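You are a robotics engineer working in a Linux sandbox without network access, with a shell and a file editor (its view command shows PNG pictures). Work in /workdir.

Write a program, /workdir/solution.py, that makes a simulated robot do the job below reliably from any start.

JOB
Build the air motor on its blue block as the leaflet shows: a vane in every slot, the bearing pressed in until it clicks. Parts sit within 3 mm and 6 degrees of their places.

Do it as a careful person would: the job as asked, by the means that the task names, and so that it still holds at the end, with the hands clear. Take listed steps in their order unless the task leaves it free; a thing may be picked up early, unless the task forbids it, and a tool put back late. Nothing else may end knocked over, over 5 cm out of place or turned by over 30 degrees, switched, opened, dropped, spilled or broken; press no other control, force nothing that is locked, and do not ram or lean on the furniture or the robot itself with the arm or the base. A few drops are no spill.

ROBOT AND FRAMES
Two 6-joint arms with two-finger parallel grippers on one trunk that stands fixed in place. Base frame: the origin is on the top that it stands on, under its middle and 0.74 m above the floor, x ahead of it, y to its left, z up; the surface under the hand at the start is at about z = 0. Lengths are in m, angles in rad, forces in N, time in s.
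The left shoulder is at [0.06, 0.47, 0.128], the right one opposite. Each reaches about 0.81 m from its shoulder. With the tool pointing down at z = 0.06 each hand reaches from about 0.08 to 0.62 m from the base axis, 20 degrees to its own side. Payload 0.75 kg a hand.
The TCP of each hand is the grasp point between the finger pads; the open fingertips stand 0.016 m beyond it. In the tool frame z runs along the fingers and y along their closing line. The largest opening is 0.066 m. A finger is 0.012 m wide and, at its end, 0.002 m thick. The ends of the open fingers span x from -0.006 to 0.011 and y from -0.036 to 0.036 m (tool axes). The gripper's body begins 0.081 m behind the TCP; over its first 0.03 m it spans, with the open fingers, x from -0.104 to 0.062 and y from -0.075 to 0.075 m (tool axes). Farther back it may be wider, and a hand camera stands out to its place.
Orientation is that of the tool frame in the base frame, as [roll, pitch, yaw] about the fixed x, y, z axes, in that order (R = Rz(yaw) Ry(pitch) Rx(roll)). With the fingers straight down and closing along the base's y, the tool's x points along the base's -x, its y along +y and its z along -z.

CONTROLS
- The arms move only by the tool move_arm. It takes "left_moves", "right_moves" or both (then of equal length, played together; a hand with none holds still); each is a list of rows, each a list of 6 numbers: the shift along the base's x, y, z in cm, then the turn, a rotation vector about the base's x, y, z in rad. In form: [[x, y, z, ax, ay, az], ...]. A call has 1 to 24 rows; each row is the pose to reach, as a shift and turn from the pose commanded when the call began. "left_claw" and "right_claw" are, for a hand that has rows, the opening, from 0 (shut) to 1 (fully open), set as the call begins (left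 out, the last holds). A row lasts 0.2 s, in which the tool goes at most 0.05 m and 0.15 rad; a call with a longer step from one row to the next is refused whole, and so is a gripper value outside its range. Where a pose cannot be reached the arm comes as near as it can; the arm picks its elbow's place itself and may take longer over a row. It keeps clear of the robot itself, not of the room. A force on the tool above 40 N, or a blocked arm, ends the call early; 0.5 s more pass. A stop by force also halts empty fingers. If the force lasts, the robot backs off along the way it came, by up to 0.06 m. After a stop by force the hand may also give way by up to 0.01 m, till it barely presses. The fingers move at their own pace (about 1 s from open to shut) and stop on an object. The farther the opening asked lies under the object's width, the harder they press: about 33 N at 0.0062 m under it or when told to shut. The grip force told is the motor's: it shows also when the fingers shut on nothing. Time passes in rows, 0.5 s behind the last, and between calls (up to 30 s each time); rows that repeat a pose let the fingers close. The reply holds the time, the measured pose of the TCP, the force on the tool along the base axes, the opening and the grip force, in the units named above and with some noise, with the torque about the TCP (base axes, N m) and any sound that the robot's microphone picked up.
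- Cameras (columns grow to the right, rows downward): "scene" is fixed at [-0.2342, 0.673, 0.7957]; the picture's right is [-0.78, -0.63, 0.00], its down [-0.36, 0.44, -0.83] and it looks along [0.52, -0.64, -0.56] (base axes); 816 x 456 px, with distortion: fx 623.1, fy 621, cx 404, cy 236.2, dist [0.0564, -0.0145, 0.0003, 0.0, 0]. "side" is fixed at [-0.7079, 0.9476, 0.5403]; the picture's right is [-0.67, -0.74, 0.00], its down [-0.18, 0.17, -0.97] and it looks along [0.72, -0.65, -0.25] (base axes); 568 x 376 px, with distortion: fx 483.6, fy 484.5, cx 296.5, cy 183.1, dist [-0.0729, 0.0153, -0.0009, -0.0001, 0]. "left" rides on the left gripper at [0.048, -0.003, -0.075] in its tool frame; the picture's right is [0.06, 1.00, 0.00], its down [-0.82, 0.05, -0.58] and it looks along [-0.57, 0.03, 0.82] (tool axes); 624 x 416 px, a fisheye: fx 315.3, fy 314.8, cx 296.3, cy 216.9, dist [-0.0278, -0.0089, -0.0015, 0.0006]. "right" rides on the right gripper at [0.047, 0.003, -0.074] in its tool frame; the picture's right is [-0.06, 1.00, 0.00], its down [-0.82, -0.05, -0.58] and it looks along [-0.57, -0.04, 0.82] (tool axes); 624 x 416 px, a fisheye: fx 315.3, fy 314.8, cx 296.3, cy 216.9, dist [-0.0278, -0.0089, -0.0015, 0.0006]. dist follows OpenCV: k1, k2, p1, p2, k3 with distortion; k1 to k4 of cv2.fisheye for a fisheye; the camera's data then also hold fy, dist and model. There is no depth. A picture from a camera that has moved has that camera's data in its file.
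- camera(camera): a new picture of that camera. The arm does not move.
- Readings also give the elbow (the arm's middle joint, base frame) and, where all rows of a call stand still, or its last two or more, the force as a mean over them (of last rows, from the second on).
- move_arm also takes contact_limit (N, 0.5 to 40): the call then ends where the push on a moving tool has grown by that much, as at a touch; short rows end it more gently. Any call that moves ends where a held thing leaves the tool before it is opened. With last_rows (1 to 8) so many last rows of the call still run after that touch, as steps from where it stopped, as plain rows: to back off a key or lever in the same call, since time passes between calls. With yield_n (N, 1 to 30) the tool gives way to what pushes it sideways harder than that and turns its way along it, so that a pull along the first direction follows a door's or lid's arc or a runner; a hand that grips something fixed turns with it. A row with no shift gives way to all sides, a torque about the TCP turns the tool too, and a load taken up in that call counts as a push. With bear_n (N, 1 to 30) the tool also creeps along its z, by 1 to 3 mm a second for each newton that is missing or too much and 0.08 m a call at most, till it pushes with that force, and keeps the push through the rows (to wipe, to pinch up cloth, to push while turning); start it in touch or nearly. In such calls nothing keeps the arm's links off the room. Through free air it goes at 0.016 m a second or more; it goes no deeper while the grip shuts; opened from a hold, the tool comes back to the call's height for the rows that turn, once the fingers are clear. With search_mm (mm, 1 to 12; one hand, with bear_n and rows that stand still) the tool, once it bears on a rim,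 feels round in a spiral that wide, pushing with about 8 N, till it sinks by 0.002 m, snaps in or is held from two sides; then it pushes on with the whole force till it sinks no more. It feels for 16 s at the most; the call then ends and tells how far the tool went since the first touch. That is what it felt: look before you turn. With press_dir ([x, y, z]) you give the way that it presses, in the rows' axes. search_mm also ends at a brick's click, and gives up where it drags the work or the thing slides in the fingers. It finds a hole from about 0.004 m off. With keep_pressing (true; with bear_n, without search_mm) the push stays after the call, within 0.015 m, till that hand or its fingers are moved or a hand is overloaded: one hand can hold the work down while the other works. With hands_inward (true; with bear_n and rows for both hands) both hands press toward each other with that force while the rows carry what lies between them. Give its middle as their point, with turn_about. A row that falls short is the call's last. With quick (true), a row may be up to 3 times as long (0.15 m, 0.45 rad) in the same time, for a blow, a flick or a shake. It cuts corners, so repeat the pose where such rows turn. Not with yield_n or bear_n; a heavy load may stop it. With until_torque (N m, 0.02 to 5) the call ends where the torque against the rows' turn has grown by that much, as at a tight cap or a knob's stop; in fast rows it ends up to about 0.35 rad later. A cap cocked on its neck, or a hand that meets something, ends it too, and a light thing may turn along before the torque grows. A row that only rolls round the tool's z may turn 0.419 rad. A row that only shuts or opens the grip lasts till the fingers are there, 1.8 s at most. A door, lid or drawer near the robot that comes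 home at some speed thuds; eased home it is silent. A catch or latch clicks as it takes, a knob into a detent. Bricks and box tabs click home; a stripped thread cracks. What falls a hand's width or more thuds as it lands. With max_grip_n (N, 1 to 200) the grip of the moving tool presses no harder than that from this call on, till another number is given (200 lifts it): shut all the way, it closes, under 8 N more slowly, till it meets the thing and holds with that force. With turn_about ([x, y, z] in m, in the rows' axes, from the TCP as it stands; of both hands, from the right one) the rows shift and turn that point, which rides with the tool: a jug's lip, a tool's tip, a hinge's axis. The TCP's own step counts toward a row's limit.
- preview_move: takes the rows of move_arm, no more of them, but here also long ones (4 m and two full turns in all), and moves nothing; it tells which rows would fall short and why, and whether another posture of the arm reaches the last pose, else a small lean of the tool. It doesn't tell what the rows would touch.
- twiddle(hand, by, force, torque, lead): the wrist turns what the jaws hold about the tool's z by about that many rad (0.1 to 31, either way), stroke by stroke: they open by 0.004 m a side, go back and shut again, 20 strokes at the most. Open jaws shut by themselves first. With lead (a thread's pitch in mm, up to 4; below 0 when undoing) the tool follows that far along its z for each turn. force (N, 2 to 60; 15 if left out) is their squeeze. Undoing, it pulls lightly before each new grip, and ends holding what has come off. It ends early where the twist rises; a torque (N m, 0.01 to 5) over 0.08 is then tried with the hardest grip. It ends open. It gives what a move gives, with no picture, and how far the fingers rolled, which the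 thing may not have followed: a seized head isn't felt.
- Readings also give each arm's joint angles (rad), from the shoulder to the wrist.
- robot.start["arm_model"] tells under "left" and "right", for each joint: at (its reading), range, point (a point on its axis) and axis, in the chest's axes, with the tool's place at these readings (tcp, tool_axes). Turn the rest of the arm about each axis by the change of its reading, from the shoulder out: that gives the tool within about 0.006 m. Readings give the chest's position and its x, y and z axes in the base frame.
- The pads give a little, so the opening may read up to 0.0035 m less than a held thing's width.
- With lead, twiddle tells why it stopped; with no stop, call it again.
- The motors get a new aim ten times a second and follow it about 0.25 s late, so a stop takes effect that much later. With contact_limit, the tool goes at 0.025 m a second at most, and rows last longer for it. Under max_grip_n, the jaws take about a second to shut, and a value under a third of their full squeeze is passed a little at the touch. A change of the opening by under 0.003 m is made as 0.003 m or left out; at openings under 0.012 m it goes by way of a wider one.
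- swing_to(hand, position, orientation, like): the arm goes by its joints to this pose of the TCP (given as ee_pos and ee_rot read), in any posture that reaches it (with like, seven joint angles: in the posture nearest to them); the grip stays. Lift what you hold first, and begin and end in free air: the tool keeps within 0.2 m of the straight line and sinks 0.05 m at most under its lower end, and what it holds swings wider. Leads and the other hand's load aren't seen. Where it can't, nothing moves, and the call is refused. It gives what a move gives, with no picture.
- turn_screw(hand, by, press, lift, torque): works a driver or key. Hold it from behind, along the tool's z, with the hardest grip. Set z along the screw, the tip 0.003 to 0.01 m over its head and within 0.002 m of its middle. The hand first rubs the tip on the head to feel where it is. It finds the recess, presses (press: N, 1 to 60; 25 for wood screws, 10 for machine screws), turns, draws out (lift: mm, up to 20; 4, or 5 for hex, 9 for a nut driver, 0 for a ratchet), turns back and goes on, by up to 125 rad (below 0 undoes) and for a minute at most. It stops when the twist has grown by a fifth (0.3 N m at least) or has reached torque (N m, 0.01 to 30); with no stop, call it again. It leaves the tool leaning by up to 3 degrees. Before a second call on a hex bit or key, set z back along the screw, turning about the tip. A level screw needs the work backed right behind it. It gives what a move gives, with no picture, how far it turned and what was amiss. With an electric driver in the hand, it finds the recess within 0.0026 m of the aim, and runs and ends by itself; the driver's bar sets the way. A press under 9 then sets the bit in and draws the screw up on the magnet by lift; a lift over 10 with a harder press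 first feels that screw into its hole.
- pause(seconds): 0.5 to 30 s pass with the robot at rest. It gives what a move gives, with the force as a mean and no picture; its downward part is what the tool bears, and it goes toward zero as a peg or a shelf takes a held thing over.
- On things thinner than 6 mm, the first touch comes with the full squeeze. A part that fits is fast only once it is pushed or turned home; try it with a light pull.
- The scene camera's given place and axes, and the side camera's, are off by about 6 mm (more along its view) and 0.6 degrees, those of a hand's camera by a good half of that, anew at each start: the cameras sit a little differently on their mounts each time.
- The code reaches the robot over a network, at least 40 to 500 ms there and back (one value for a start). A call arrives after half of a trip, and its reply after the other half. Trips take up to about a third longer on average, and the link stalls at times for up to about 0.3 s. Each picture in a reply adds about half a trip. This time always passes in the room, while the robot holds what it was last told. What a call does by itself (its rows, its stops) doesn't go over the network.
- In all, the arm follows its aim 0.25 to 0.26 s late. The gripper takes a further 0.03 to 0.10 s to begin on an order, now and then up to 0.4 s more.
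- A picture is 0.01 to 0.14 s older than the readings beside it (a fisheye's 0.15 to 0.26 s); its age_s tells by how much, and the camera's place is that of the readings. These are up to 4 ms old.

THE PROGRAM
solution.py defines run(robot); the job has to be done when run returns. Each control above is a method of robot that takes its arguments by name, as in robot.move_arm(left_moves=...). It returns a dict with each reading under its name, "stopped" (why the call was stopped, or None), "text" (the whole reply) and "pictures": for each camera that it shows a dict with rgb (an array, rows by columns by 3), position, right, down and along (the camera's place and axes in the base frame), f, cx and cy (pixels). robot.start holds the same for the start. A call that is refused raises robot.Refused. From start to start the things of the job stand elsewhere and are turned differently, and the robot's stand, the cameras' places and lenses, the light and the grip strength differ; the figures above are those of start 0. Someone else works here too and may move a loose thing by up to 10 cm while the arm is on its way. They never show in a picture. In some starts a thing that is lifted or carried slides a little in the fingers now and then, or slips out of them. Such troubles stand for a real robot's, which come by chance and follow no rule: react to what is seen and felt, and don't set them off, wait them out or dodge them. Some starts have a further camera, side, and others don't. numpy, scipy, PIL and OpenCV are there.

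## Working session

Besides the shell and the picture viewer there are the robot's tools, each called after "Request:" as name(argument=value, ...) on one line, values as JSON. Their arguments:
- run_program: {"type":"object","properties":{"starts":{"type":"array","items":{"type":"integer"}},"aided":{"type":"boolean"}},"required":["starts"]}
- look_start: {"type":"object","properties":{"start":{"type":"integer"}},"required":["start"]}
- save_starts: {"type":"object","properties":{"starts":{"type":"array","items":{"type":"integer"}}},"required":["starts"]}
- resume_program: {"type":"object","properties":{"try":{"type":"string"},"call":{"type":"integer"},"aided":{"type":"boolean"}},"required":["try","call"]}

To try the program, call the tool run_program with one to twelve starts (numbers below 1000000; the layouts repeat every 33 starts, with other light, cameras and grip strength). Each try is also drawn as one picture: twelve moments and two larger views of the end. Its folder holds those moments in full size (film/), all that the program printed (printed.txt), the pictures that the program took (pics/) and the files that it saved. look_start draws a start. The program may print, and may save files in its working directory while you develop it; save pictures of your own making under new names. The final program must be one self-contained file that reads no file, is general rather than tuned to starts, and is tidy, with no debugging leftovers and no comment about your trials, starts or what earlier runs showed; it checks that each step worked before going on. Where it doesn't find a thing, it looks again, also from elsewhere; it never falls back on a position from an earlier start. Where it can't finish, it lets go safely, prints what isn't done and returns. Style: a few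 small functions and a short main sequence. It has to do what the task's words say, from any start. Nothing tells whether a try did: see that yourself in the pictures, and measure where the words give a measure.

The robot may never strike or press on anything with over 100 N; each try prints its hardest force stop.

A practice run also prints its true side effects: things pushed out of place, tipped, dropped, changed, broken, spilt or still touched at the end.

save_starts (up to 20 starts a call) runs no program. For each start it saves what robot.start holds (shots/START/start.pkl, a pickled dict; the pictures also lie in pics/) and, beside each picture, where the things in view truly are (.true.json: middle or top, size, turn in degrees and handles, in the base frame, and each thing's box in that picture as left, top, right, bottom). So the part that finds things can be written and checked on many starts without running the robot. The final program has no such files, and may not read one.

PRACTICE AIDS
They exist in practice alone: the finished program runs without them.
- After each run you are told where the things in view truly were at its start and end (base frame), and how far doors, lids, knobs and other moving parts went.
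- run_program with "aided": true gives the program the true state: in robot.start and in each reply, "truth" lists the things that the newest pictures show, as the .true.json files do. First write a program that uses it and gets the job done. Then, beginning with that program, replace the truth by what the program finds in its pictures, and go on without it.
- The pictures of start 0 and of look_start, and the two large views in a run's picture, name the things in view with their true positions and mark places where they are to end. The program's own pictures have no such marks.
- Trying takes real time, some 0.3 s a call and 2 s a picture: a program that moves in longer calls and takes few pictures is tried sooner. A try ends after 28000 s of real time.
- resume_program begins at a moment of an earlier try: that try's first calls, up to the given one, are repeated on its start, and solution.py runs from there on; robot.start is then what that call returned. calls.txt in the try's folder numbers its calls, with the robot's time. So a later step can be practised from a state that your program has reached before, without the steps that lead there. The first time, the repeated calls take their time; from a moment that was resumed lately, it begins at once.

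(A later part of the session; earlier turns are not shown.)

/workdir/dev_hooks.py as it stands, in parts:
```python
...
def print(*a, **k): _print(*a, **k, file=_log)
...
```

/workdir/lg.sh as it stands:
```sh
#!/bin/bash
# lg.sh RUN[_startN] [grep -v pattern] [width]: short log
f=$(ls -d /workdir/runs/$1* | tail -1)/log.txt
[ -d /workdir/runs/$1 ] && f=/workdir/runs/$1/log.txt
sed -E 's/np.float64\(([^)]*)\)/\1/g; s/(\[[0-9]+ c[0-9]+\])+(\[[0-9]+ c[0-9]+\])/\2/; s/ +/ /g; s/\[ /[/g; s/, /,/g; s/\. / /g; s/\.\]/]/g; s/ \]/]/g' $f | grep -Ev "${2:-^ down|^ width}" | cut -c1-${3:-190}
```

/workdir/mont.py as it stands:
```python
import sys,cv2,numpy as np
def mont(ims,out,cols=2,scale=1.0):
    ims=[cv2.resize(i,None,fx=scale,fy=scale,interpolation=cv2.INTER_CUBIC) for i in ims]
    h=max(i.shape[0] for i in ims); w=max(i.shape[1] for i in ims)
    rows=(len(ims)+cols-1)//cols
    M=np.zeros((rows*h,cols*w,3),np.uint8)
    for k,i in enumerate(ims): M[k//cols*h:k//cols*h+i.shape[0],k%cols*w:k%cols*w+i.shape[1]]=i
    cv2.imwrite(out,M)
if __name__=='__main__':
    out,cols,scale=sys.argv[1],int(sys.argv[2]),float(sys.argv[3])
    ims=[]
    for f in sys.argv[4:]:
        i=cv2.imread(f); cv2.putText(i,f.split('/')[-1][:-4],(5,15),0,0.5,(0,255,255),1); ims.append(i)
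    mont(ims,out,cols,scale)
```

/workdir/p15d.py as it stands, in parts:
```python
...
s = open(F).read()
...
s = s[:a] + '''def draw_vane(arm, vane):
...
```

```bash
cd /workdir && cat > t99.py <<'E'
import glob,re,sys,numpy as np
np.set_printoptions(precision=1,suppress=True,linewidth=160)
for d in sorted(sum([glob.glob('runs/'+a+'*') for a in sys.argv[1:]],[])):
    try: L=open(d+'/log.txt').read()
    except: continue
    L=re.sub(r'np.float64\(([^)]*)\)',r'\1',L)
    seg=[s for s in L.split('STEP ')[1:] if s.startswith('set_cylinder')]
    if not seg: continue
    seg=seg[0]; pl=re.findall(r"placed pin .*'pin \[([^\]]*)\] \S+/(\d+)",L)
    tries=seg.split(' AGAIN')
    t=tries[0]
    pk=re.findall(r'peek cylinder.*array\(\[([^\]]*)\]',t); st=re.findall(r'settle cylinder \[([^\]]*)\]',t.split('peek cyl')[-1])
    lo=re.findall(r'lower cylinder \S+ \[([^\]]*)\] (\S+)',t)
    f=lambda s:np.array(s.replace(',',' ').split(),float)
    leans=[round(float(np.hypot(*(f(p[-1])[:2]-[0,24.7])))) for p in [re.findall(r'peek cylinder.*array\(\[([^\]]*)\]',t) for t in tries] if p]
    print(d[5:8]+d[14:], 'n',len(tries),'pin',pl[-1][0].split()[-1]+'/'+pl[-1][1] if pl else '','v',len(pk),'st',len(st),f(st[-1])[:3] if st else '','lo',*[(str(f(a)[:3]),b) for a,b in lo[:2]],leans[:9] if len(tries)>1 else leans)
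E
python t99.py 077 08 | sed -E "s/[',()]//g; s/ +/ /g; s/\[ /[/g"
```

```text
077219 n 2 pin 56/5 v 2 st 3 [0.1 -0.3 -0.2] lo [-1.5 -0.3 1.4] 5.5 [-3.4 -0.1 6.4] 11.6 [5 8]
077220 n 1 pin 55/1 v 2 st 2 [0.2 -0.3 -0.6] lo [1. -0.2 -0.8] -0.7 [0.6 -0.2 0.7] 0.8 [1]
077221 n 1 pin 56/1 v 1 st 6 [-0.5 -0.2 -1.6] lo [-0.7 -0.6 2. ] -0.1 [-0.4 0.3 1.2] -0.6 [1]
077222 n 1 pin 56/0 v 2 st 2 [0.2 0.1 -0.1] lo [0.2 -0.4 0.4] -0.1 [0.2 -0.7 -0.2] -0.4 [1]
077223 n 3 pin 55/1 v 2 st 2 [-0. -0.3 0.6] lo [-2.3 -1.7 1.7] 8.4 [1 3 3]
077225 n 2 pin 49/1 v 1 st 5 [0.8 -0.4 1.3] lo [0.3 0.5 2. ] 3.6 [-0.4 0.1 0.9] 0.3 [1 4]
077226 n 1 pin 49/1 v 1 st 5 [0. -0.4 -1.4] lo [-0.1 -0.3 1.7] 0.8 [0.1 -0.3 2.8] -0.5 [1]
077227 n 1 pin 49/1 v 2 st 3 [-0.4 0.3 -0.6] lo [0.2 -0.3 -0.3] 0.2 [-0.1 0.1 0.2] 0.2 [1]
077228 n 1 pin 48/1 v 2 st 2 [-0. -0.2 0.6] lo [0.1 0.4 0.1] -0.7 [-0.2 -0.2 -1. ] -2.4 [1]
077229 n 1 pin 51/3 v 2 st 3 [-0.4 -0. 0.7] lo [-0.3 0.1 -0.2] -0.2 [-0.3 0.4 -0.4] -0.1 [3]
080218 n 1 pin 53/2 v 2 st 3 [0.2 -0.3 0.9] lo [-0.1 -0.4 -0.8] 0.7 [-0.2 -0.4 -0.3] 0.7 [2]
080230 n 1 pin 48/1 v 2 st 5 [-0.1 -0.1 0.3] lo [-0.3 -0.5 0.2] 1.6 [-0.1 -0.2 -1. ] 0.0 [1]
080231 n 5 pin 54/3 v 2 st 5 [0.3 -0.5 0.6] lo [0.6 0. -0.2] 0.5 [0.4 -0.5 0.7] 1.7 [4 6 6 5 8]
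080232 n 1 pin 54/1 v 1 st 3 [-0.2 -0. -1.9] lo [-0.3 0.1 0.8] -1.4 [-0.2 0.1 1.5] -1.2 [1]
080233 n 1 pin 50/1 v 2 st 3 [-0.5 0. 0.7] lo [-1.1 -0.4 0.8] -0.9 [-0.4 0.4 0.5] -0.6 [1]
080234 n 2 pin 57/2 v 2 st 3 [-0.1 0.1 1. ] lo [-0.3 0.1 1.8] 6.4 [2 2]
080235 n 1 pin 56/2 v 2 st 4 [0.5 0.6 -0.6] lo [-0.4 0.3 0.3] 0.0 [0.3 0.1 0.8] -2.1 [2]
080236 n 1 pin 56/3 v 2 st 3 [0.5 0.4 0.8] lo [1.3 1.2 -0.5] -0.6 [1.4 1. 0.3] -1.4 [3]
080237 n 1 pin 56/4 v 2 st 2 [-0. 0.3 -0.2] lo [0.5 0.2 0.3] 1.3 [0.9 0.3 0.2] 0.1 [4]
080245 n 1 pin 48/1 v 2 st 3 [0.1 -0.2 0.1] lo [0.5 -0.2 0.2] 0.3 [0.3 -0.1 0.2] 0.3 [1]
080256 n 2 pin 56/1 v 2 st 0 lo [2 2]
080257 n 1 pin 57/1 v 2 st 2 [0.3 0.4 0.1] lo [-0.5 0.1 0.2] 0.1 [-0.3 0. -0.5] -1.2 [2]
081234 n 1 pin 55/1 v 2 st 5 [0.2 -0.4 -1.4] lo [-0.1 -1.4 1.2] 1.5 [0.6 -1.3 0.7] 0.6 [1]
081238 n 2 pin 52/3 v 2 st 4 [0.5 0.1 0.9] lo [-1.1 0.8 -0.7] -0.6 [0.3 1. 2.5] 1.8 [3 1]
081239 n 1 pin 56/1 v 2 st 2 [-0.3 -0.2 0.2] lo [-0.2 0.3 0.7] 2.1 [-0.1 0.2 -0.9] 1.0 [1]
081240 n 1 pin 54/3 v 2 st 5 [-0.6 0. -2.8] lo [0.4 -0.1 1.6] 0.5 [0. 0.4 1.4] 0.9 [3]
081241 n 1 pin 56/1 v 1 st 5 [0.1 -0.3 -1.5] lo [0.1 -0.3 1.5] 0.4 [-0.6 -0.3 -0.5] 1.7 [1]
081242 n 1 pin 56/2 v 2 st 5 [-0.4 0.7 -3.2] lo [0.1 0.1 2.2] 0.1 [0.4 0.7 1.1] 0.3 [2]
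081243 n 1 pin 55/1 v 2 st 5 [-0.1 -0.2 0.8] lo [-0.4 0.2 -0.2] 1.2 [0.2 0.3 -0.9] 0.6 [1]
081244 n 1 pin 56/2 v 1 st 2 [-0.3 0.2 -0.8] lo [-1. 1. 0.8] 0.2 [-1.4 0.6 0.3] -1.3 [3]
081245 n 1 pin 49/2 v 2 st 4 [-0.3 0.1 -0.2] lo [0. -0.6 0.2] 1.5 [0.3 -0.2 -0.1] 0.0 [2]
081247 n 1 pin 48/1 v 1 st 3 [0.1 0. 0.3] lo [-0.4 0.2 0.4] -0.7 [-0.4 0.7 -3.1] -2.8 [2]
081248 n 1 pin 51/1 v 2 st 5 [0.6 -0.4 -0.7] lo [-0.1 -0.6 0.6] -0.2 [-0. -0.5 -0.6] -0.8 [1]
082249 n 1 pin 56/3 v 2 st 6 [-0. 0. -1.] lo [-0. 0.4 3. ] -1.7 [0.4 -0.6 2.6] -0.3 [3]
082250 n 1 pin 48/1 v 1 st 2 [-0.4 -0.1 0.3] lo [-0.4 -0.5 -0.5] 0.7 [-0.6 -0.2 0.6] 0.6 [2]
082251 n 1 pin 53/3 v 2 st 4 [-0.3 0.4 0.2] lo [0.3 0.2 -0.4] 0.3 [0.3 0.3 0.2] 0.8 [3]
082252 n 1 pin 56/2 v 2 st 5 [-0.1 -0. 0.4] lo [0.1 -0.3 -1.1] -0.3 [0.4 -0.3 0.2] -0.6 [3]
082253 n 1 pin 54/1 v 2 st 2 [0.4 0.1 1.4] lo [0.3 -0. -0.3] -0.9 [0.7 -0. 0.4] -0.8 [0]
082254 n 1 pin 54/1 v 1 st 2 [-0.1 0.2 -0.5] lo [-0.3 0.3 0.6] 0.4 [-0.9 -0.5 -1.7] -4.6 [1]
082255 n 1 pin 48/2 v 2 st 3 [0.1 0.1 -0.9] lo [-0.3 0.1 0.7] 0.1 [0.2 -0.3 -0.1] 0.4 [2]
082258 n 1 pin 56/2 v 1 st 4 [-0.3 -0.1 -0.4] lo [0.1 1. 2. ] -0.5 [-0.6 0.2 -0.8] -4.1 [2]
082259 n 1 pin 51/1 v 2 st 6 [0.1 0.5 -1.2] lo [0.2 0.4 2.5] 1.0 [0. 0.3 1.1] 1.1 [1]
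082260 n 1 pin 48/1 v 2 st 5 [-0.6 -0.1 1.2] lo [-0.3 0.6 1.5] 0.4 [0.6 -0.9 -1.6] 0.0 [0]
082261 n 1 pin 51/2 v 2 st 6 [0.4 0.9 -0.3] lo [-0.6 0.7 0.7] 1.4 [-0.5 0.6 -0.4] 0.2 [2]
082262 n 1 pin 56/1 v 2 st 4 [0.7 -0.4 -0.4] lo [0.3 0.2 -0.3] -0.3 [0. 0.7 0.9] 1.0 [1]
084275 n 8 pin 54/1 v 2 st 3 [-0.2 0.3 -0.3] lo [0.4 0.1 -0.9] -0.2 [1.3 -0.3 1.2] 5.3 [3 2 4 4 4 4 4 4]
084276 n 2 pin 56/3 v 2 st 2 [0.3 0.3 -0.1] lo [0.9 0.4 1.6] 3.8 [3 4]
084277 n 1 pin 53/0 v 1 st 5 [0.8 -0.5 1.4] lo [-0.6 -0.5 0.6] 0.5 [-0.4 -0.4 0.9] -1.1 [1]
084278 n 2 pin 56/2 v 2 st 2 [-0.6 1.1 -0. ] lo [2 2]
084279 n 1 pin 56/3 v 2 st 4 [-0.6 0.4 -0.6] lo [0.8 -0.5 -0.7] -0.5 [0.8 -0.2 0.2] -1.6 [3]
084280 n 1 pin 56/2 v 2 st 2 [-0.4 0.4 0.2] lo [-0.8 0.6 -0.4] -0.1 [-0.5 0.9 -0.1] -0.7 [2]
084281 n 1 pin 56/2 v 2 st 3 [0.5 0.1 -0.5] lo [0.2 0. 0.2] 0.1 [-0.1 -0. -0.1] 0.7 [3]
084282 n 1 pin 55/1 v 2 st 3 [0.2 -0. -0.5] lo [0.3 -0.2 0.5] 1.3 [-0.9 0.2 -2.8] 0.8 [0]
084285 n 1 pin 58/5 v 2 st 3 [-0.1 -0.2 -1.4] lo [0. -0.8 0.7] 2.2 [-0.6 -1.2 0.4] 1.2 [6]
084286 n 2 pin 56/0 v 2 st 0 lo [1 1]
087283 n 1 pin 56/1 v 1 st 2 [0. -0.3 -2.1] lo [-0.4 -0.1 -1.4] -0.3 [-0.3 -0.4 -0.2] -0.5 [1]
087284 n 1 pin 48/1 v 2 st 5 [-0.2 0.4 -0.7] lo [-0.2 0.3 0.3] -1.2 [0.1 0.4 0.9] -0.6 [1]
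087287 n 18 pin 56/2 v 1 st 3 [-0.5 0.5 0.4] lo [0.1 1. 0.4] 3.5 [0.3 0. 1.8] 4.4 [2 7 10 10 12 11 11 11 8]
087288 n 1 pin 48/0 v 2 st 2 [-0.3 -0.2 0.4] lo [-0.1 0.4 -0.9] 0.6 [-0.3 0.3 0.1] 0.6 [0]
087289 n 2 pin 52/1 v 2 st 6 [-0.4 -0.2 -1.3] lo [0.6 -0. 1.6] 3.5 [-1.7 -1.2 6.7] 7.3 [2 4]
087290 n 1 pin 48/1 v 2 st 2 [-0.2 -0.3 -0.8] lo [-0.2 0.3 -1.1] 1.2 [-0.5 0.5 0.5] 0.4 [1]
087291 n 1 pin 56/1 v 1 st 6 [0.3 0.7 0.5] lo [-0.4 -0.4 -1. ] -0.5 [-0.5 -0.6 0.4] -1.2 [1]
087292 n 1 pin 56/0 v 2 st 2 [0.2 -0.1 -1.2] lo [0.3 -0.1 0.6] 0.0 [0.7 -0.3 -2. ] -4.4 [1]
087293 n 2 pin 48/0 v 2 st 3 [-0.5 0.3 -0.6] lo [0.2 0.1 -0.4] -0.7 [0.3 0.1 0.6] -0.7 [0 1]
087294 n 1 pin 48/0 v 2 st 2 [0.4 -0. 0.1] lo [-0.4 -0.2 0.7] -0.5 [-0.1 -0.1 -0.4] -0.9 [0]
087295 n 7 pin 50/3 v 2 st 4 [0.6 0.2 -0.3] lo [0.8 0.5 -0.2] -0.9 [0.5 1.2 0.1] 0.6 [6 5 6 4 5 4 2]
087296 n 1 pin 48/1 v 2 st 6 [0.4 -0.8 0.1] lo [0.2 -0.1 -0.2] 0.8 [-0.1 0.1 -0. ] 0.7 [1]
```

```bash
cd /workdir && ./lg.sh 087_start295 'truth|guesses|width|settle| push|round' 175 | sed -n '/eased/,/STEP press_pin/p' | head -70
```

```text
[64 c153] eased [-0.03 -0.36 0.73] [2.11 2.74 9.14] [3.0,10.4,-5.4] ['pin [0 25 50] 122/3']
[66 c159] placed pin [-0.05 0.17 7.82 46.65 -0.03] [(131,121),(49,37)] ['pin [0 25 50] 122/3',[]]
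CHECKPOINT s4 call 159
STEP set_cylinder
[67 c161] spot cylinder True 146 123 [-0.55 0.03] true-off [-1 5] 0
 relay cylinder [] 0.92 []
plan cylinder right 1.62 lean 0.15 [0.46 0.12 2.1 -0.18 1.01 -1.01] [1.17 0.23 1.82 -0.12 1.22 -0.65]
 held 134 96 [0.05 0.08 0.38 5.15 64.04] true [1 -6 -1] tilt 0
 peek cylinder 134 93 [-0.05 0.07 0.14 0.92 11.37] true [3 -3 -2] tilt 2 (49,47,array([1.03,30.31,91.84]))
 peek cylinder 134 96 [-0.05 -0.04 0.05 1.79 -0.14] true [3 -4 -2] tilt 3 (49,40,array([1.51,30.19,91.95]))
[81 c186] lower cylinder 59.1 [0.8 0.5 -0.2 2.7 1.6] -0.9 [(56,56),(134,89)] true [3 -4 -1] tilt 5
[82 c188] lower cylinder 54.1 [0.5 1.2 0.1 2.8 3.1] 0.6 [(55,55),(134,85)] true [3 -4 -1] tilt 5
[83 c190] lower cylinder 50.1 [-2 -3 3.7 13.5 0.8] -4.8 [(59,58),(134,94)] true [4 -4 -1] tilt 4
[84 c192] lower cylinder 45.1 [-0.2 -1.6 1.8 8.2 5.1] -2.8 [(57,46),(134,14)] true [4 -4 -0] tilt 10
 AGAIN
[87 c195] peek cylinder 121 87 [-4.49 2.47 0.23 171.15 -44.58] true [4 -3 -1] tilt 10 (49,48,array([-1.87,29.18,92.01]))
 peek cylinder 121 87 [-0.02 -0.05 0.01 2.27 1.09] true [4 -4 -1] tilt 10 (49,39,array([-1.57,29.07,92.08]))
[95 c209] lower cylinder 59.1 [0.2 0.6 0.6 1.8 -2.2] -0.3 [(68,67),(121,96)] true [3 -4 -1] tilt 4
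[96 c211] lower cylinder 54.1 [0.4 0.1 -0.4 2.4 -2.7] -0.1 [(67,67),(121,91)] true [4 -4 -1] tilt 4
[97 c213] lower cylinder 50.1 [1.4 -1.2 2.9 16.8 -2] -3.8 [(74,71),(121,50)] true [4 -4 -1] tilt 2
 AGAIN
 peek cylinder 120 93 [-0.61 0.34 0.05 23.4 3.86] true [4 -3 -2] tilt 3 (49,45,array([-2.69,27.13,92.16]))
[100 c218] wide lean True [-5.44 21.79 91.65] [(90,89),(49,46),(120,91)]
 peek cylinder 120 91 [0.04 -0.01 -0.06 0.46 0.04] true [4 -4 -1] tilt 3 (49,46,array([-5.43,21.79,91.57]))
[107 c230] lower cylinder 59.1 [-0.9 1 -0.4 2.2 1.3] -0.8 [(67,67),(120,90)] true [3 -4 -1] tilt 6
[108 c232] lower cylinder 54.1 [-0 -0.6 0.3 1.9 2.8] -1.0 [(70,69),(120,87)] true [4 -4 -1] tilt 6
[109 c234] lower cylinder 50.1 [-0.1 -0.9 2.8 5.3 -9.3] 1.1 [(70,68),(120,89)] true [4 -4 -1] tilt 3
[110 c236] lower cylinder 45.1 [0.6 -3.3 8 23.7 -6.9] 6.6 [(76,73),(120,90)] true [4 -4 -1] tilt 1
 AGAIN
[111 c239] wide lean True [1.08 25.63 91.46] [(115,113),(49,48),(119,92)]
 peek cylinder 119 92 [-0.11 0.19 -0 11.41 7.36] true [3 -3 -1] tilt 5 (49,48,array([1.11,25.6 ,91.36]))
[113 c241] wide lean True [-1.68 21.16 90.57] [(92,92),(49,44),(119,94)]
 peek cylinder 119 93 [0.13 0.09 -0.09 5.21 -0.45] true [3 -5 -2] tilt 6 (48,43,array([-1.64,21.16,90.48]))
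[120 c253] lower cylinder 59.1 [-0.4 -0.2 0.3 2.3 -3.6] 0.3 [(77,74),(119,87)] true [4 -4 -1] tilt 4
[121 c255] lower cylinder 54.1 [-0.4 -0.2 -1.1 2.2 0.9] -0.6 [(74,71),(119,91)] true [4 -4 -1] tilt 4
[122 c257] lower cylinder 50.1 [-0.4 -0.2 2.4 7.4 0.3] -0.9 [(73,70),(119,90)] true [3 -4 -1] tilt 3
[123 c259] lower cylinder 45.1 [0.3 -1.7 7.8 19.5 -1.6] 5.4 [(77,74),(119,87)] true [3 -4 -1] tilt 1
[124 c261] lower cylinder 37.1 [4.4 -2.4 1.8 16.4 -9.4] 10.2 [(76,54),(119,4)] true [4 -7 2] tilt 34
 AGAIN
TROUBLE set_cylinder the cylinder cannot be seen in the fingers
[127 c267] spot block True 111 107 [-1 -1] true-off [-5 3] 2
TROUBLE set_cylinder the cylinder cannot be seen in the fingers
 down [-0.23 -0.12 10.61 1.52 -1.79] 4.6 true [-2 -9 1] tilt 35
 down [1.12 -2.71 10.31 15.15 -3.6] 23.2 true [-3 -8 1] tilt 34
 down [2.36 -3.77 8.91 28.96 -4.49] 30.8 true [-3 -9 3] tilt 35
 down [1.83 -3.43 4.68 23.6 -5.5] 31.7 true [-3 -10 7] tilt 33
[130 c279] spot cylinder True 116 101 [-16.26 -22.35] true-off [-0 7] 1
 relay cylinder [] 0.75 []
plan cylinder right 1.45 lean 0.0 [0.29 0.13 2.07 -0.02 0.95 -0.85] [1.13 0.15 1.93 -0.03 1.07 -0.75]
 held 123 93 [0.08 -0.07 -0.03 2.26 -2.62] true [0 -7 -0] tilt 0
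 peek cylinder 123 94 [0.03 0 -0.02 0.43 2.93] true [4 -3 -1] tilt 5 (48,32,array([-2.51,18.82,90.32]))
[138 c294] wide lean True [-4.81 24.75 89.69] [(92,92),(47,43),(123,95)]
 peek cylinder 123 95 [0 -0.04 -0.01 0.82 0.14] true [4 -4 -1] tilt 5 (47,43,array([-4.83,24.76,89.62]))
[146 c308] lower cylinder 57.6 [-0.2 -0.7 -0.2 2.6 -3.9] -1.0 [(67,64),(123,89)] true [4 -4 -1] tilt 4
[147 c310] lower cylinder 52.6 [-0.5 -0.4 -0.5 1.7 0.6] -0.4 [(63,63),(123,92)] true [3 -4 -1] tilt 4
[148 c312] lower cylinder 48.6 [-0.3 -0.7 2.4 9.4 -0.7] -3.4 [(66,63),(123,42)] true [4 -3 -0] tilt 1
 AGAIN
 peek cylinder 123 93 [-0.96 0.57 0.16 36.21 5.39] true [4 -3 -2] tilt 3 (47,42,array([-1.03,23.86,89.79]))
[151 c317] wide lean True [-4.01 25.15 89.13] [(89,87),(47,45),(123,93)]
 peek cylinder 123 94 [-0.02 -0.03 0 1.29 0.01] true [4 -4 -1] tilt 3 (47,45,array([-3.99,25.17,89.04]))
[158 c329] lower cylinder 57.6 [-0.2 -0.1 -0.4 2.7 0.6] 0.2 [(69,65),(123,88)] true [4 -4 -1] tilt 3
[159 c331] lower cylinder 52.6 [-0.5 -0 0.2 2.8 -0.2] -1.1 [(65,65),(123,88)] true [4 -4 -1] tilt 3
[160 c333] lower cylinder 48.6 [0.1 -1.7 2.6 13.4 -0] 6.3 [(73,65),(122,27)] true [4 -4 -1] tilt 0
 AGAIN
 peek cylinder 118 89 [-1.37 0.69 0.11 49.98 5.61] true [4 -3 -1] tilt 1 (47,42,array([-1.08,26.18,89.11]))
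 peek cylinder 118 84 [-0.03 -0.04 0 1.77 2.18] true [4 -5 -1] tilt 1 (47,42,array([-0.9 ,26.49,89.39]))
[169 c348] lower cylinder 57.6 [-0.1 0.3 0.6 3.1 2.6] 0.6 [(72,71),(118,86)] true [4 -4 -1] tilt 2
[170 c350] lower cylinder 52.6 [0 -0.2 -0.3 1.6 1.5] 0.6 [(69,66),(118,85)] true [4 -4 -1] tilt 2
[171 c352] lower cylinder 48.6 [0.5 -0.8 0.7 6.7 -6.2] -8.4 [(71,66),(118,88)] true [4 -3 -0] tilt 2
[172 c354] lower cylinder 43.6 [-0.3 -0.9 0.1 0.8 -4.8] -7.6 [(68,66),(118,87)] true [4 -4 -0] tilt 0
```

```bash
cd /workdir && ./lg.sh 084_start275 'truth|guesses|width|settle | push|round|eased' 150 | sed -n '/STEP set_cyl/,/STEP press_pin/p' | sed -E 's/\[\([0-9,()]*\)\]//' | head -48
```

```text
STEP set_cylinder
[70 c182] spot cylinder True 146 117 [0.17 0.02] true-off [8 2] -0
 relay cylinder [1.82 1.95] 1.04 [array([0.14,-0.12]),array([0.13,0])]
plan cylinder right 1.74 lean 0.0 [0.71 0.17 2.01 0.01 1.02 -1.51] [0.87 0.47 1.43 0.01 1.3 -0.17]
 held 128 96 [0.01 0.09 0.21 3.97 73.09] true [-8 -2 -0] tilt 0
 peek cylinder 130 101 [0.23 -0.1 -0.41 9.71 -15.02] true [-6 -2 -1] tilt 1 (51,47,array([-1.34,27.78,93.79]))
 peek cylinder 130 99 [-0.01 -0.04 -0.04 0.67 7.19] true [-7 -3 -2] tilt 2 (51,27,array([-0.94,27.51,93.84]))
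[83 c207] lower cylinder 60.9 [0.4 0.1 -0.9 5.1 -1.6] -0.2  true [-7 -3 -1] tilt 2
[84 c209] lower cylinder 55.9 [1.3 -0.3 1.2 7.7 -1.8] 5.3  true [-8 -3 -1] tilt 2
[85 c211] lower cylinder 51.9 [1 -1.6 5.3 12.6 5.7] -3.5  true [-7 -3 -0] tilt 1
 AGAIN
 peek cylinder 128 95 [-0.86 0.48 0.05 31.18 9.68] true [-7 -2 -1] tilt 2 (51,50,array([-1.8 ,26.03,93.88]))
 peek cylinder 128 95 [-0.05 -0.03 0.02 2.18 0] true [-7 -2 -1] tilt 2 (51,20,array([-1.8 ,25.46,93.57]))
[94 c226] lower cylinder 60.9 [0 0.2 0.8 3.8 -2.9] 0.3  true [-8 -2 -1] tilt 2
[95 c228] lower cylinder 55.9 [0.4 -0.1 1.5 3.5 -3.6] 4.7  true [-7 -3 -1] tilt 1
[96 c230] lower cylinder 51.9 [1.1 -2 5.4 8.2 1.5] -3.7  true [-7 -2 -1] tilt 0
[97 c232] lower cylinder 46.9 [0 -2.5 9.7 24.5 -0.1] 5.5  true [-7 -3 -0] tilt 1
[98 c234] lower cylinder 38.9 [2.5 -2.1 3.9 22.9 -8.1] 13.2  true [-9 -5 1] tilt 22
 AGAIN
[101 c237] peek cylinder 105 75 [-8.09 5.4 3.11 350.63 25.76] true [-7 -2 -0] tilt 18 (51,40,array([-3.94,27.21,93.39]))
 peek cylinder 105 70 [0.02 0.04 -0.03 2.09 1.89] true [-7 -3 -1] tilt 18 (51,45,array([-3.8 ,27.09,93.38]))
[107 c247] lower cylinder 60.9 [0.5 -0.4 0.3 1 -2.4] -0.8  true [-7 -3 -1] tilt 4
[108 c249] lower cylinder 55.9 [-0.7 0.4 -0.5 2 -3] -1.0  true [-8 -2 -1] tilt 4
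[109 c251] lower cylinder 51.9 [0.5 -1.5 1.2 9 -3] -8.4  true [-8 -2 -1] tilt 3
[110 c253] lower cylinder 46.9 [0.9 -1.7 4.9 6.6 -6.1] -4.1  true [-8 -2 -0] tilt 1
[111 c255] lower cylinder 38.9 [1.2 -1.6 4.7 19.8 -12.2] 9.0  true [-9 -4 -0] tilt 10
 AGAIN
[114 c258] peek cylinder 109 67 [-4.04 3 0.72 169.89 -15.84] true [-9 -3 -1] tilt 6 (51,36,array([-2.82,27.01,93.43]))
 peek cylinder 109 68 [-0.04 -0.02 0 1.62 8.95] true [-7 -3 -1] tilt 6 (51,42,array([-3.7 ,27.11,93.21]))
[120 c268] lower cylinder 60.9 [-0.1 0.7 0.2 1 2.6] 0.1  true [-8 -3 -0] tilt 4
[121 c270] lower cylinder 55.9 [0.1 -0.3 0.1 2.2 -2.9] 0.2  true [-8 -3 -0] tilt 4
[122 c272] lower cylinder 51.9 [0.4 -1.5 1.3 1.5 -4.1] -8.2  true [-8 -3 -0] tilt 3
[123 c274] lower cylinder 46.9 [0.5 -2.5 4.8 18.9 -7.9] -2.7  true [-8 -2 -0] tilt 2
[124 c276] lower cylinder 38.9 [2.5 -1 9.1 26.3 -10.7] 9.1  true [-8 -4 -1] tilt 9
 AGAIN
[127 c279] peek cylinder 117 86 [-4.76 3.44 1.13 209.52 -5.22] true [-9 -3 -1] tilt 8 (51,35,array([-2.5 ,27.42,93.26]))
 peek cylinder 117 90 [0.01 0 0 0.37 17.75] true [-8 -3 -1] tilt 8 (51,37,array([-2.92,27.42,93.26]))
[132 c287] lower cylinder 60.9 [-0.4 0.9 -0.2 3.5 5.6] -0.7  true [-9 -3 -0] tilt 4
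[133 c289] lower cylinder 55.9 [0 -0.2 -0.2 4.6 -0.1] -0.4  true [-9 -2 -0] tilt 4
[134 c291] lower cylinder 51.9 [2 -0.3 1.8 6.7 3.5] -7.0  true [-9 -3 -1] tilt 3
[135 c293] lower cylinder 46.9 [2.5 -1.2 4.4 6.9 -0.9] -4.7  true [-8 -3 -0] tilt 1
[136 c295] lower cylinder 38.9 [3 -1.6 9.5 31.5 -12] 9.1  true [-9 -3 -0] tilt 8
 AGAIN
[139 c298] peek cylinder 123 110 [-4.14 3.08 0.96 178.95 -1.02] true [-9 -3 -1] tilt 7 (51,42,array([-1.76,27.38,93.31]))
[141 c300] peek cylinder 123 108 [-0.06 0.04 -0.02 0.85 -0.1] true [-8 -3 -1] tilt 7 (51,44,array([-2.25,27.3 ,93.75]))
TROUBLE set_cylinder the hand does not settle
[150 c322] spot block True 85 85 [-0.88 0.79] true-off [6 2] 0
[154 c325] peek cylinder 123 110 [0.09 -0.02 0.02 2.13 -0.9] true [-9 -3 -1] tilt 4 (51,33,array([-1.75,27.56,93.99]))
```

```bash
cd /workdir && cat ovs.py; grep -n -E "wide lean|peek cyl" runs/087_start295/log.txt | sed -E 's/np.float64\(([^)]*)\)/\1/g' | cut -c1-60 | head -30; grep -o -E "\[(9[89]|10[01]|11[1-4]) c[0-9]+\]" runs/087_start295/log.txt | tr '\n' ' '; python ovs.py 2 0.6 0,0,1248,832 087_295:98 101 112 114
```

```text
"""ovs.py cols scale x0,y0,x1,y1 run:n ... -> v/a.png"""
import sys,cv2,glob,os
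from mont import mont
if os.path.exists('v/a.png'): os.remove('v/a.png')
x0,y0,x1,y1=map(int,sys.argv[3].split(',')); ims=[]
for a in sys.argv[4:]:
    if ':' in a: r,a=a.split(':'); run=sorted(glob.glob('runs/'+r.replace('_','_start')))[-1]
    im=cv2.imread(f'{run}/ov{int(a):03d}.jpg')[y0:y1,x0:x1].copy(); cv2.putText(im,r+':'+a,(5,im.shape[0]-8),0,.7,(0,255,255),2); ims.append(im)
mont(ims,'v/a.png',int(sys.argv[1]),float(sys.argv[2]))
53:[39 c103] wide lean True [30.43 -0.2  73.01] [(65, 50), (
55:[40 c105] wide lean True [35.3  -0.11 73.54] [(59, 58), (
98: peek cylinder 134 93 [-0.05  0.07  0.14  0.92 11.37] tru
100: peek cylinder 134 96 [-0.05 -0.04  0.05  1.79 -0.14] tr
111:[87 c195] peek cylinder 121 87 [ -4.49   2.47   0.23 171
113: peek cylinder 121 87 [-0.02 -0.05  0.01  2.27  1.09] tr
124: peek cylinder 120 93 [-0.61  0.34  0.05 23.4   3.86] tr
125:[100 c218] wide lean True [-5.44 21.79 91.65] [(90, 89),
127: peek cylinder 120 91 [ 0.04 -0.01 -0.06  0.46  0.04] tr
138:[111 c239] wide lean True [ 1.08 25.63 91.46] [(115, 113
140: peek cylinder 119 92 [-0.11  0.19 -0.   11.41  7.36] tr
141:[113 c241] wide lean True [-1.68 21.16 90.57] [(92, 92),
143: peek cylinder 119 93 [ 0.13  0.09 -0.09  5.21 -0.45] tr
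178: peek cylinder 123 94 [ 0.03  0.   -0.02  0.43  2.93] tr
179:[138 c294] wide lean True [-4.81 24.75 89.69] [(92, 92),
181: peek cylinder 123 95 [ 0.   -0.04 -0.01  0.82  0.14] tr
193: peek cylinder 123 93 [-0.96  0.57  0.16 36.21  5.39] tr
194:[151 c317] wide lean True [-4.01 25.15 89.13] [(89, 87),
196: peek cylinder 123 94 [-0.02 -0.03  0.    1.29  0.01] tr
207: peek cylinder 118 89 [-1.37  0.69  0.11 49.98  5.61] tr
209: peek cylinder 118 84 [-0.03 -0.04  0.    1.77  2.18] tr
[98 c216] [99 c216] [100 c218] [101 c218] [111 c239] [112 c239] [113 c241] [114 c241] 
```

View /workdir/v/a.png

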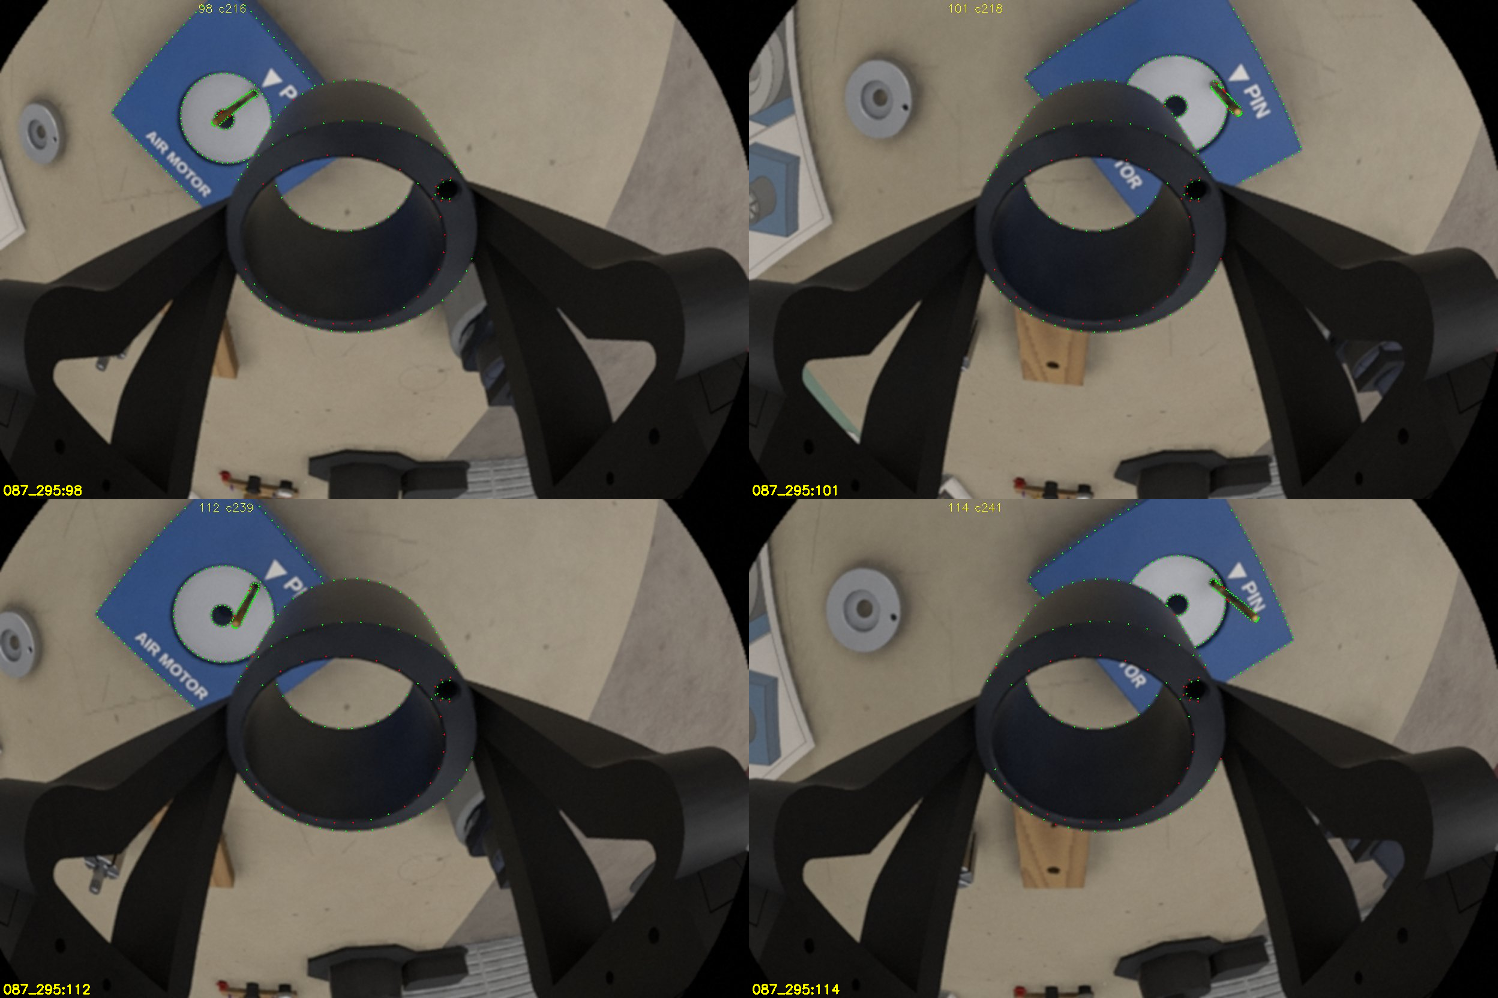

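```bash
cd /workdir && ./lg.sh 087_start287 'truth|guesses|width|settle | push|round|eased' 170 | sed -n '/TROUBLE/,$p' | sed -E 's/\[\([0-9,()]*\)\]//; s/true \[[^]]*\]//' | cut -c1-130 | sed -n 1,52p; python ovs.py 3 0.8 300,0,1000,450 087_287:71 78 86 95 106 119
```

```text
TROUBLE set_cylinder the cylinder does not go in
[139 c293] spot block True 118 117 [-0.07 -0.7] true-off [3 -5] 1
 peek cylinder 109 86 [0.77 -0.48 -0.95 10.84 -0.02]  tilt 11 (0,0,array([-1.43,35.57,91.73]))
[150 c309] lower cylinder 59.8 [0.3 -0.7 -0.1 2.8 -0.2] 1.5   tilt 10
[151 c311] lower cylinder 54.8 [0.4 -0.1 3 5.9 -0.9] 5.8   tilt 10
[152 c313] lower cylinder 50.8 [-0.2 0.3 -6.3 14.5 -7] -5.2   tilt 7
[153 c315] lower cylinder 45.8 [-0.3 -0.1 -1.2 3.9 0.2] -4.8   tilt 1
[154 c317] lower cylinder 37.8 [0.8 -0.6 1.4 2.6 0.5] -4.0   tilt 0
[155 c319] lower cylinder 22.0 [0.6 -0.5 5.3 12 -3.9] 2.0   tilt 1
[156 c321] lower cylinder 9.0 [0 1.5 2.3 15.9 -11.2] 3.4   tilt 1
[157 c323] lower cylinder 2.0 [1.2 2.5 3.2 22 -0.9] 5.0   tilt 1
[158 c325] lower cylinder -3.0 [2.4 2.3 5 28.2 2.9] 8.7   tilt 2
[159 c329] wide [('block',19,19),('pin',19,1),('cylinder',97,23)][160 c329] -> [0 0 0] 
lost sight [('block',19,19),('pin',19,1),('cylinder',97,28)]
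TROUBLE set_cylinder the pin and the cylinder cannot be seen
[161 c339] spot block True 99 98 [-0.79 -0.89] true-off [3 -5] 1
plan cylinder left 2.17 lean 0.15 [-1.18 0.52 1.36 0.26 1.31 1.38] [-1.18 0.52 1.36 0.26 1.3 1.38]
[168 c354] held 132 98 [-2.31 2.49 -1.75 55.46 124.94]  tilt 3
[169 c356] wide lean True [-6.73 28.39 92.12] 
 peek cylinder 131 100 [0.07 -0.03 -0.01 1.1 -12.64]  tilt 1 (49,30,array([-6.75,28.4 ,92.11]))
[176 c368] lower cylinder 59.8 [-1.2 0.2 1.4 2.5 -0.4] 0.9   tilt 6
[177 c370] lower cylinder 54.8 [-1.8 0.6 0 2.9 2] 2.2   tilt 6
[178 c372] lower cylinder 50.8 [4 -0.6 1.4 8.4 6] -7.4   tilt 4
[179 c374] lower cylinder 45.8 [1.8 0.4 3 5.3 2] -3.0   tilt 0
[180 c376] lower cylinder 37.8 [-2.2 -1.6 -1.3 4.9 2.2] 1.9   tilt 1
[181 c378] lower cylinder 22.0 [-1.4 1 -1.1 7.8 0.2] 1.5   tilt 1
[182 c380] lower cylinder 9.0 [-1.1 2.5 1.6 13.3 -0.1] 2.5   tilt 1
[183 c382] lower cylinder 2.0 [-0.7 2.7 4.1 17.1 0.5] 4.3   tilt 3
[184 c384] lower cylinder -3.0 [0.2 2.9 6.2 13.2 1.5] 5.2   tilt 4
[185 c386] lower cylinder -3.0 [0.5 2.5 5.9 14.1 2.8] 14.8   tilt 5
 AGAIN
[186 c390] wide lean False [-1.74 26.58 92.49] 
 wide [('block',85,83),('pin',49,16),('cylinder',128,95)][187 c390] -> [0 0 0] 
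lost sight [('block',84,82),('pin',49,14),('cylinder',128,95)]
TROUBLE set_cylinder the pin cannot be seen
[188 c394] spot block True 109 109 [0.73 -0.33] true-off [3 -5] 1
[191 c397] wide lean True [0.23 33.09 92.4] 
 peek cylinder 127 95 [-0.03 -0.02 0.11 2.11 -18.09]  tilt 4 (49,19,array([0.25,33.21,92.42]))
[196 c405] lower cylinder 59.5 [-1.2 0.4 1.3 2.9 -0.2] -5.9   tilt 7
[197 c407] lower cylinder 54.5 [-1.6 0.5 0.9 3.7 1.9] 0.6   tilt 8
[198 c409] lower cylinder 50.5 [1.4 -0.2 -1.1 7.2 3.4] -0.4   tilt 5
[199 c411] lower cylinder 45.5 [1 -0.8 0.8 3.2 1.4] -1.7   tilt 0
[200 c413] lower cylinder 37.5 [0.9 -1.5 0.9 5.2 -1.9] 1.6   tilt 0
[201 c415] lower cylinder 22.0 [0.4 -0.6 5 13.4 -0.6] 2.2   tilt 1
[202 c417] lower cylinder 9.0 [-1.1 1.9 3.3 10.9 2.4] 4.0   tilt 1
[203 c419] lower cylinder 2.0 [-0.6 3.4 2.6 15.7 0.3] 4.4   tilt 1
[204 c421] lower cylinder -3.0 [-0.9 3.7 5.9 17.5 -0.6] 5.0   tilt 1
[205 c423] lower cylinder -3.0 [-0.9 3.7 5.9 16.9 1.5] 8.9   tilt 1
 AGAIN
[206 c427] wide lean True [-9.09 19.04 91.97] 
 peek cylinder 127 98 [-0.22 0.17 -0.08 8.12 -1.64]  tilt 7 (49,30,array([-9.2 ,18.98,91.91]))
[211 c435] lower cylinder 59.5 [-1.4 -0.4 0.9 4.4 -0.3] -3.4   tilt 9
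```

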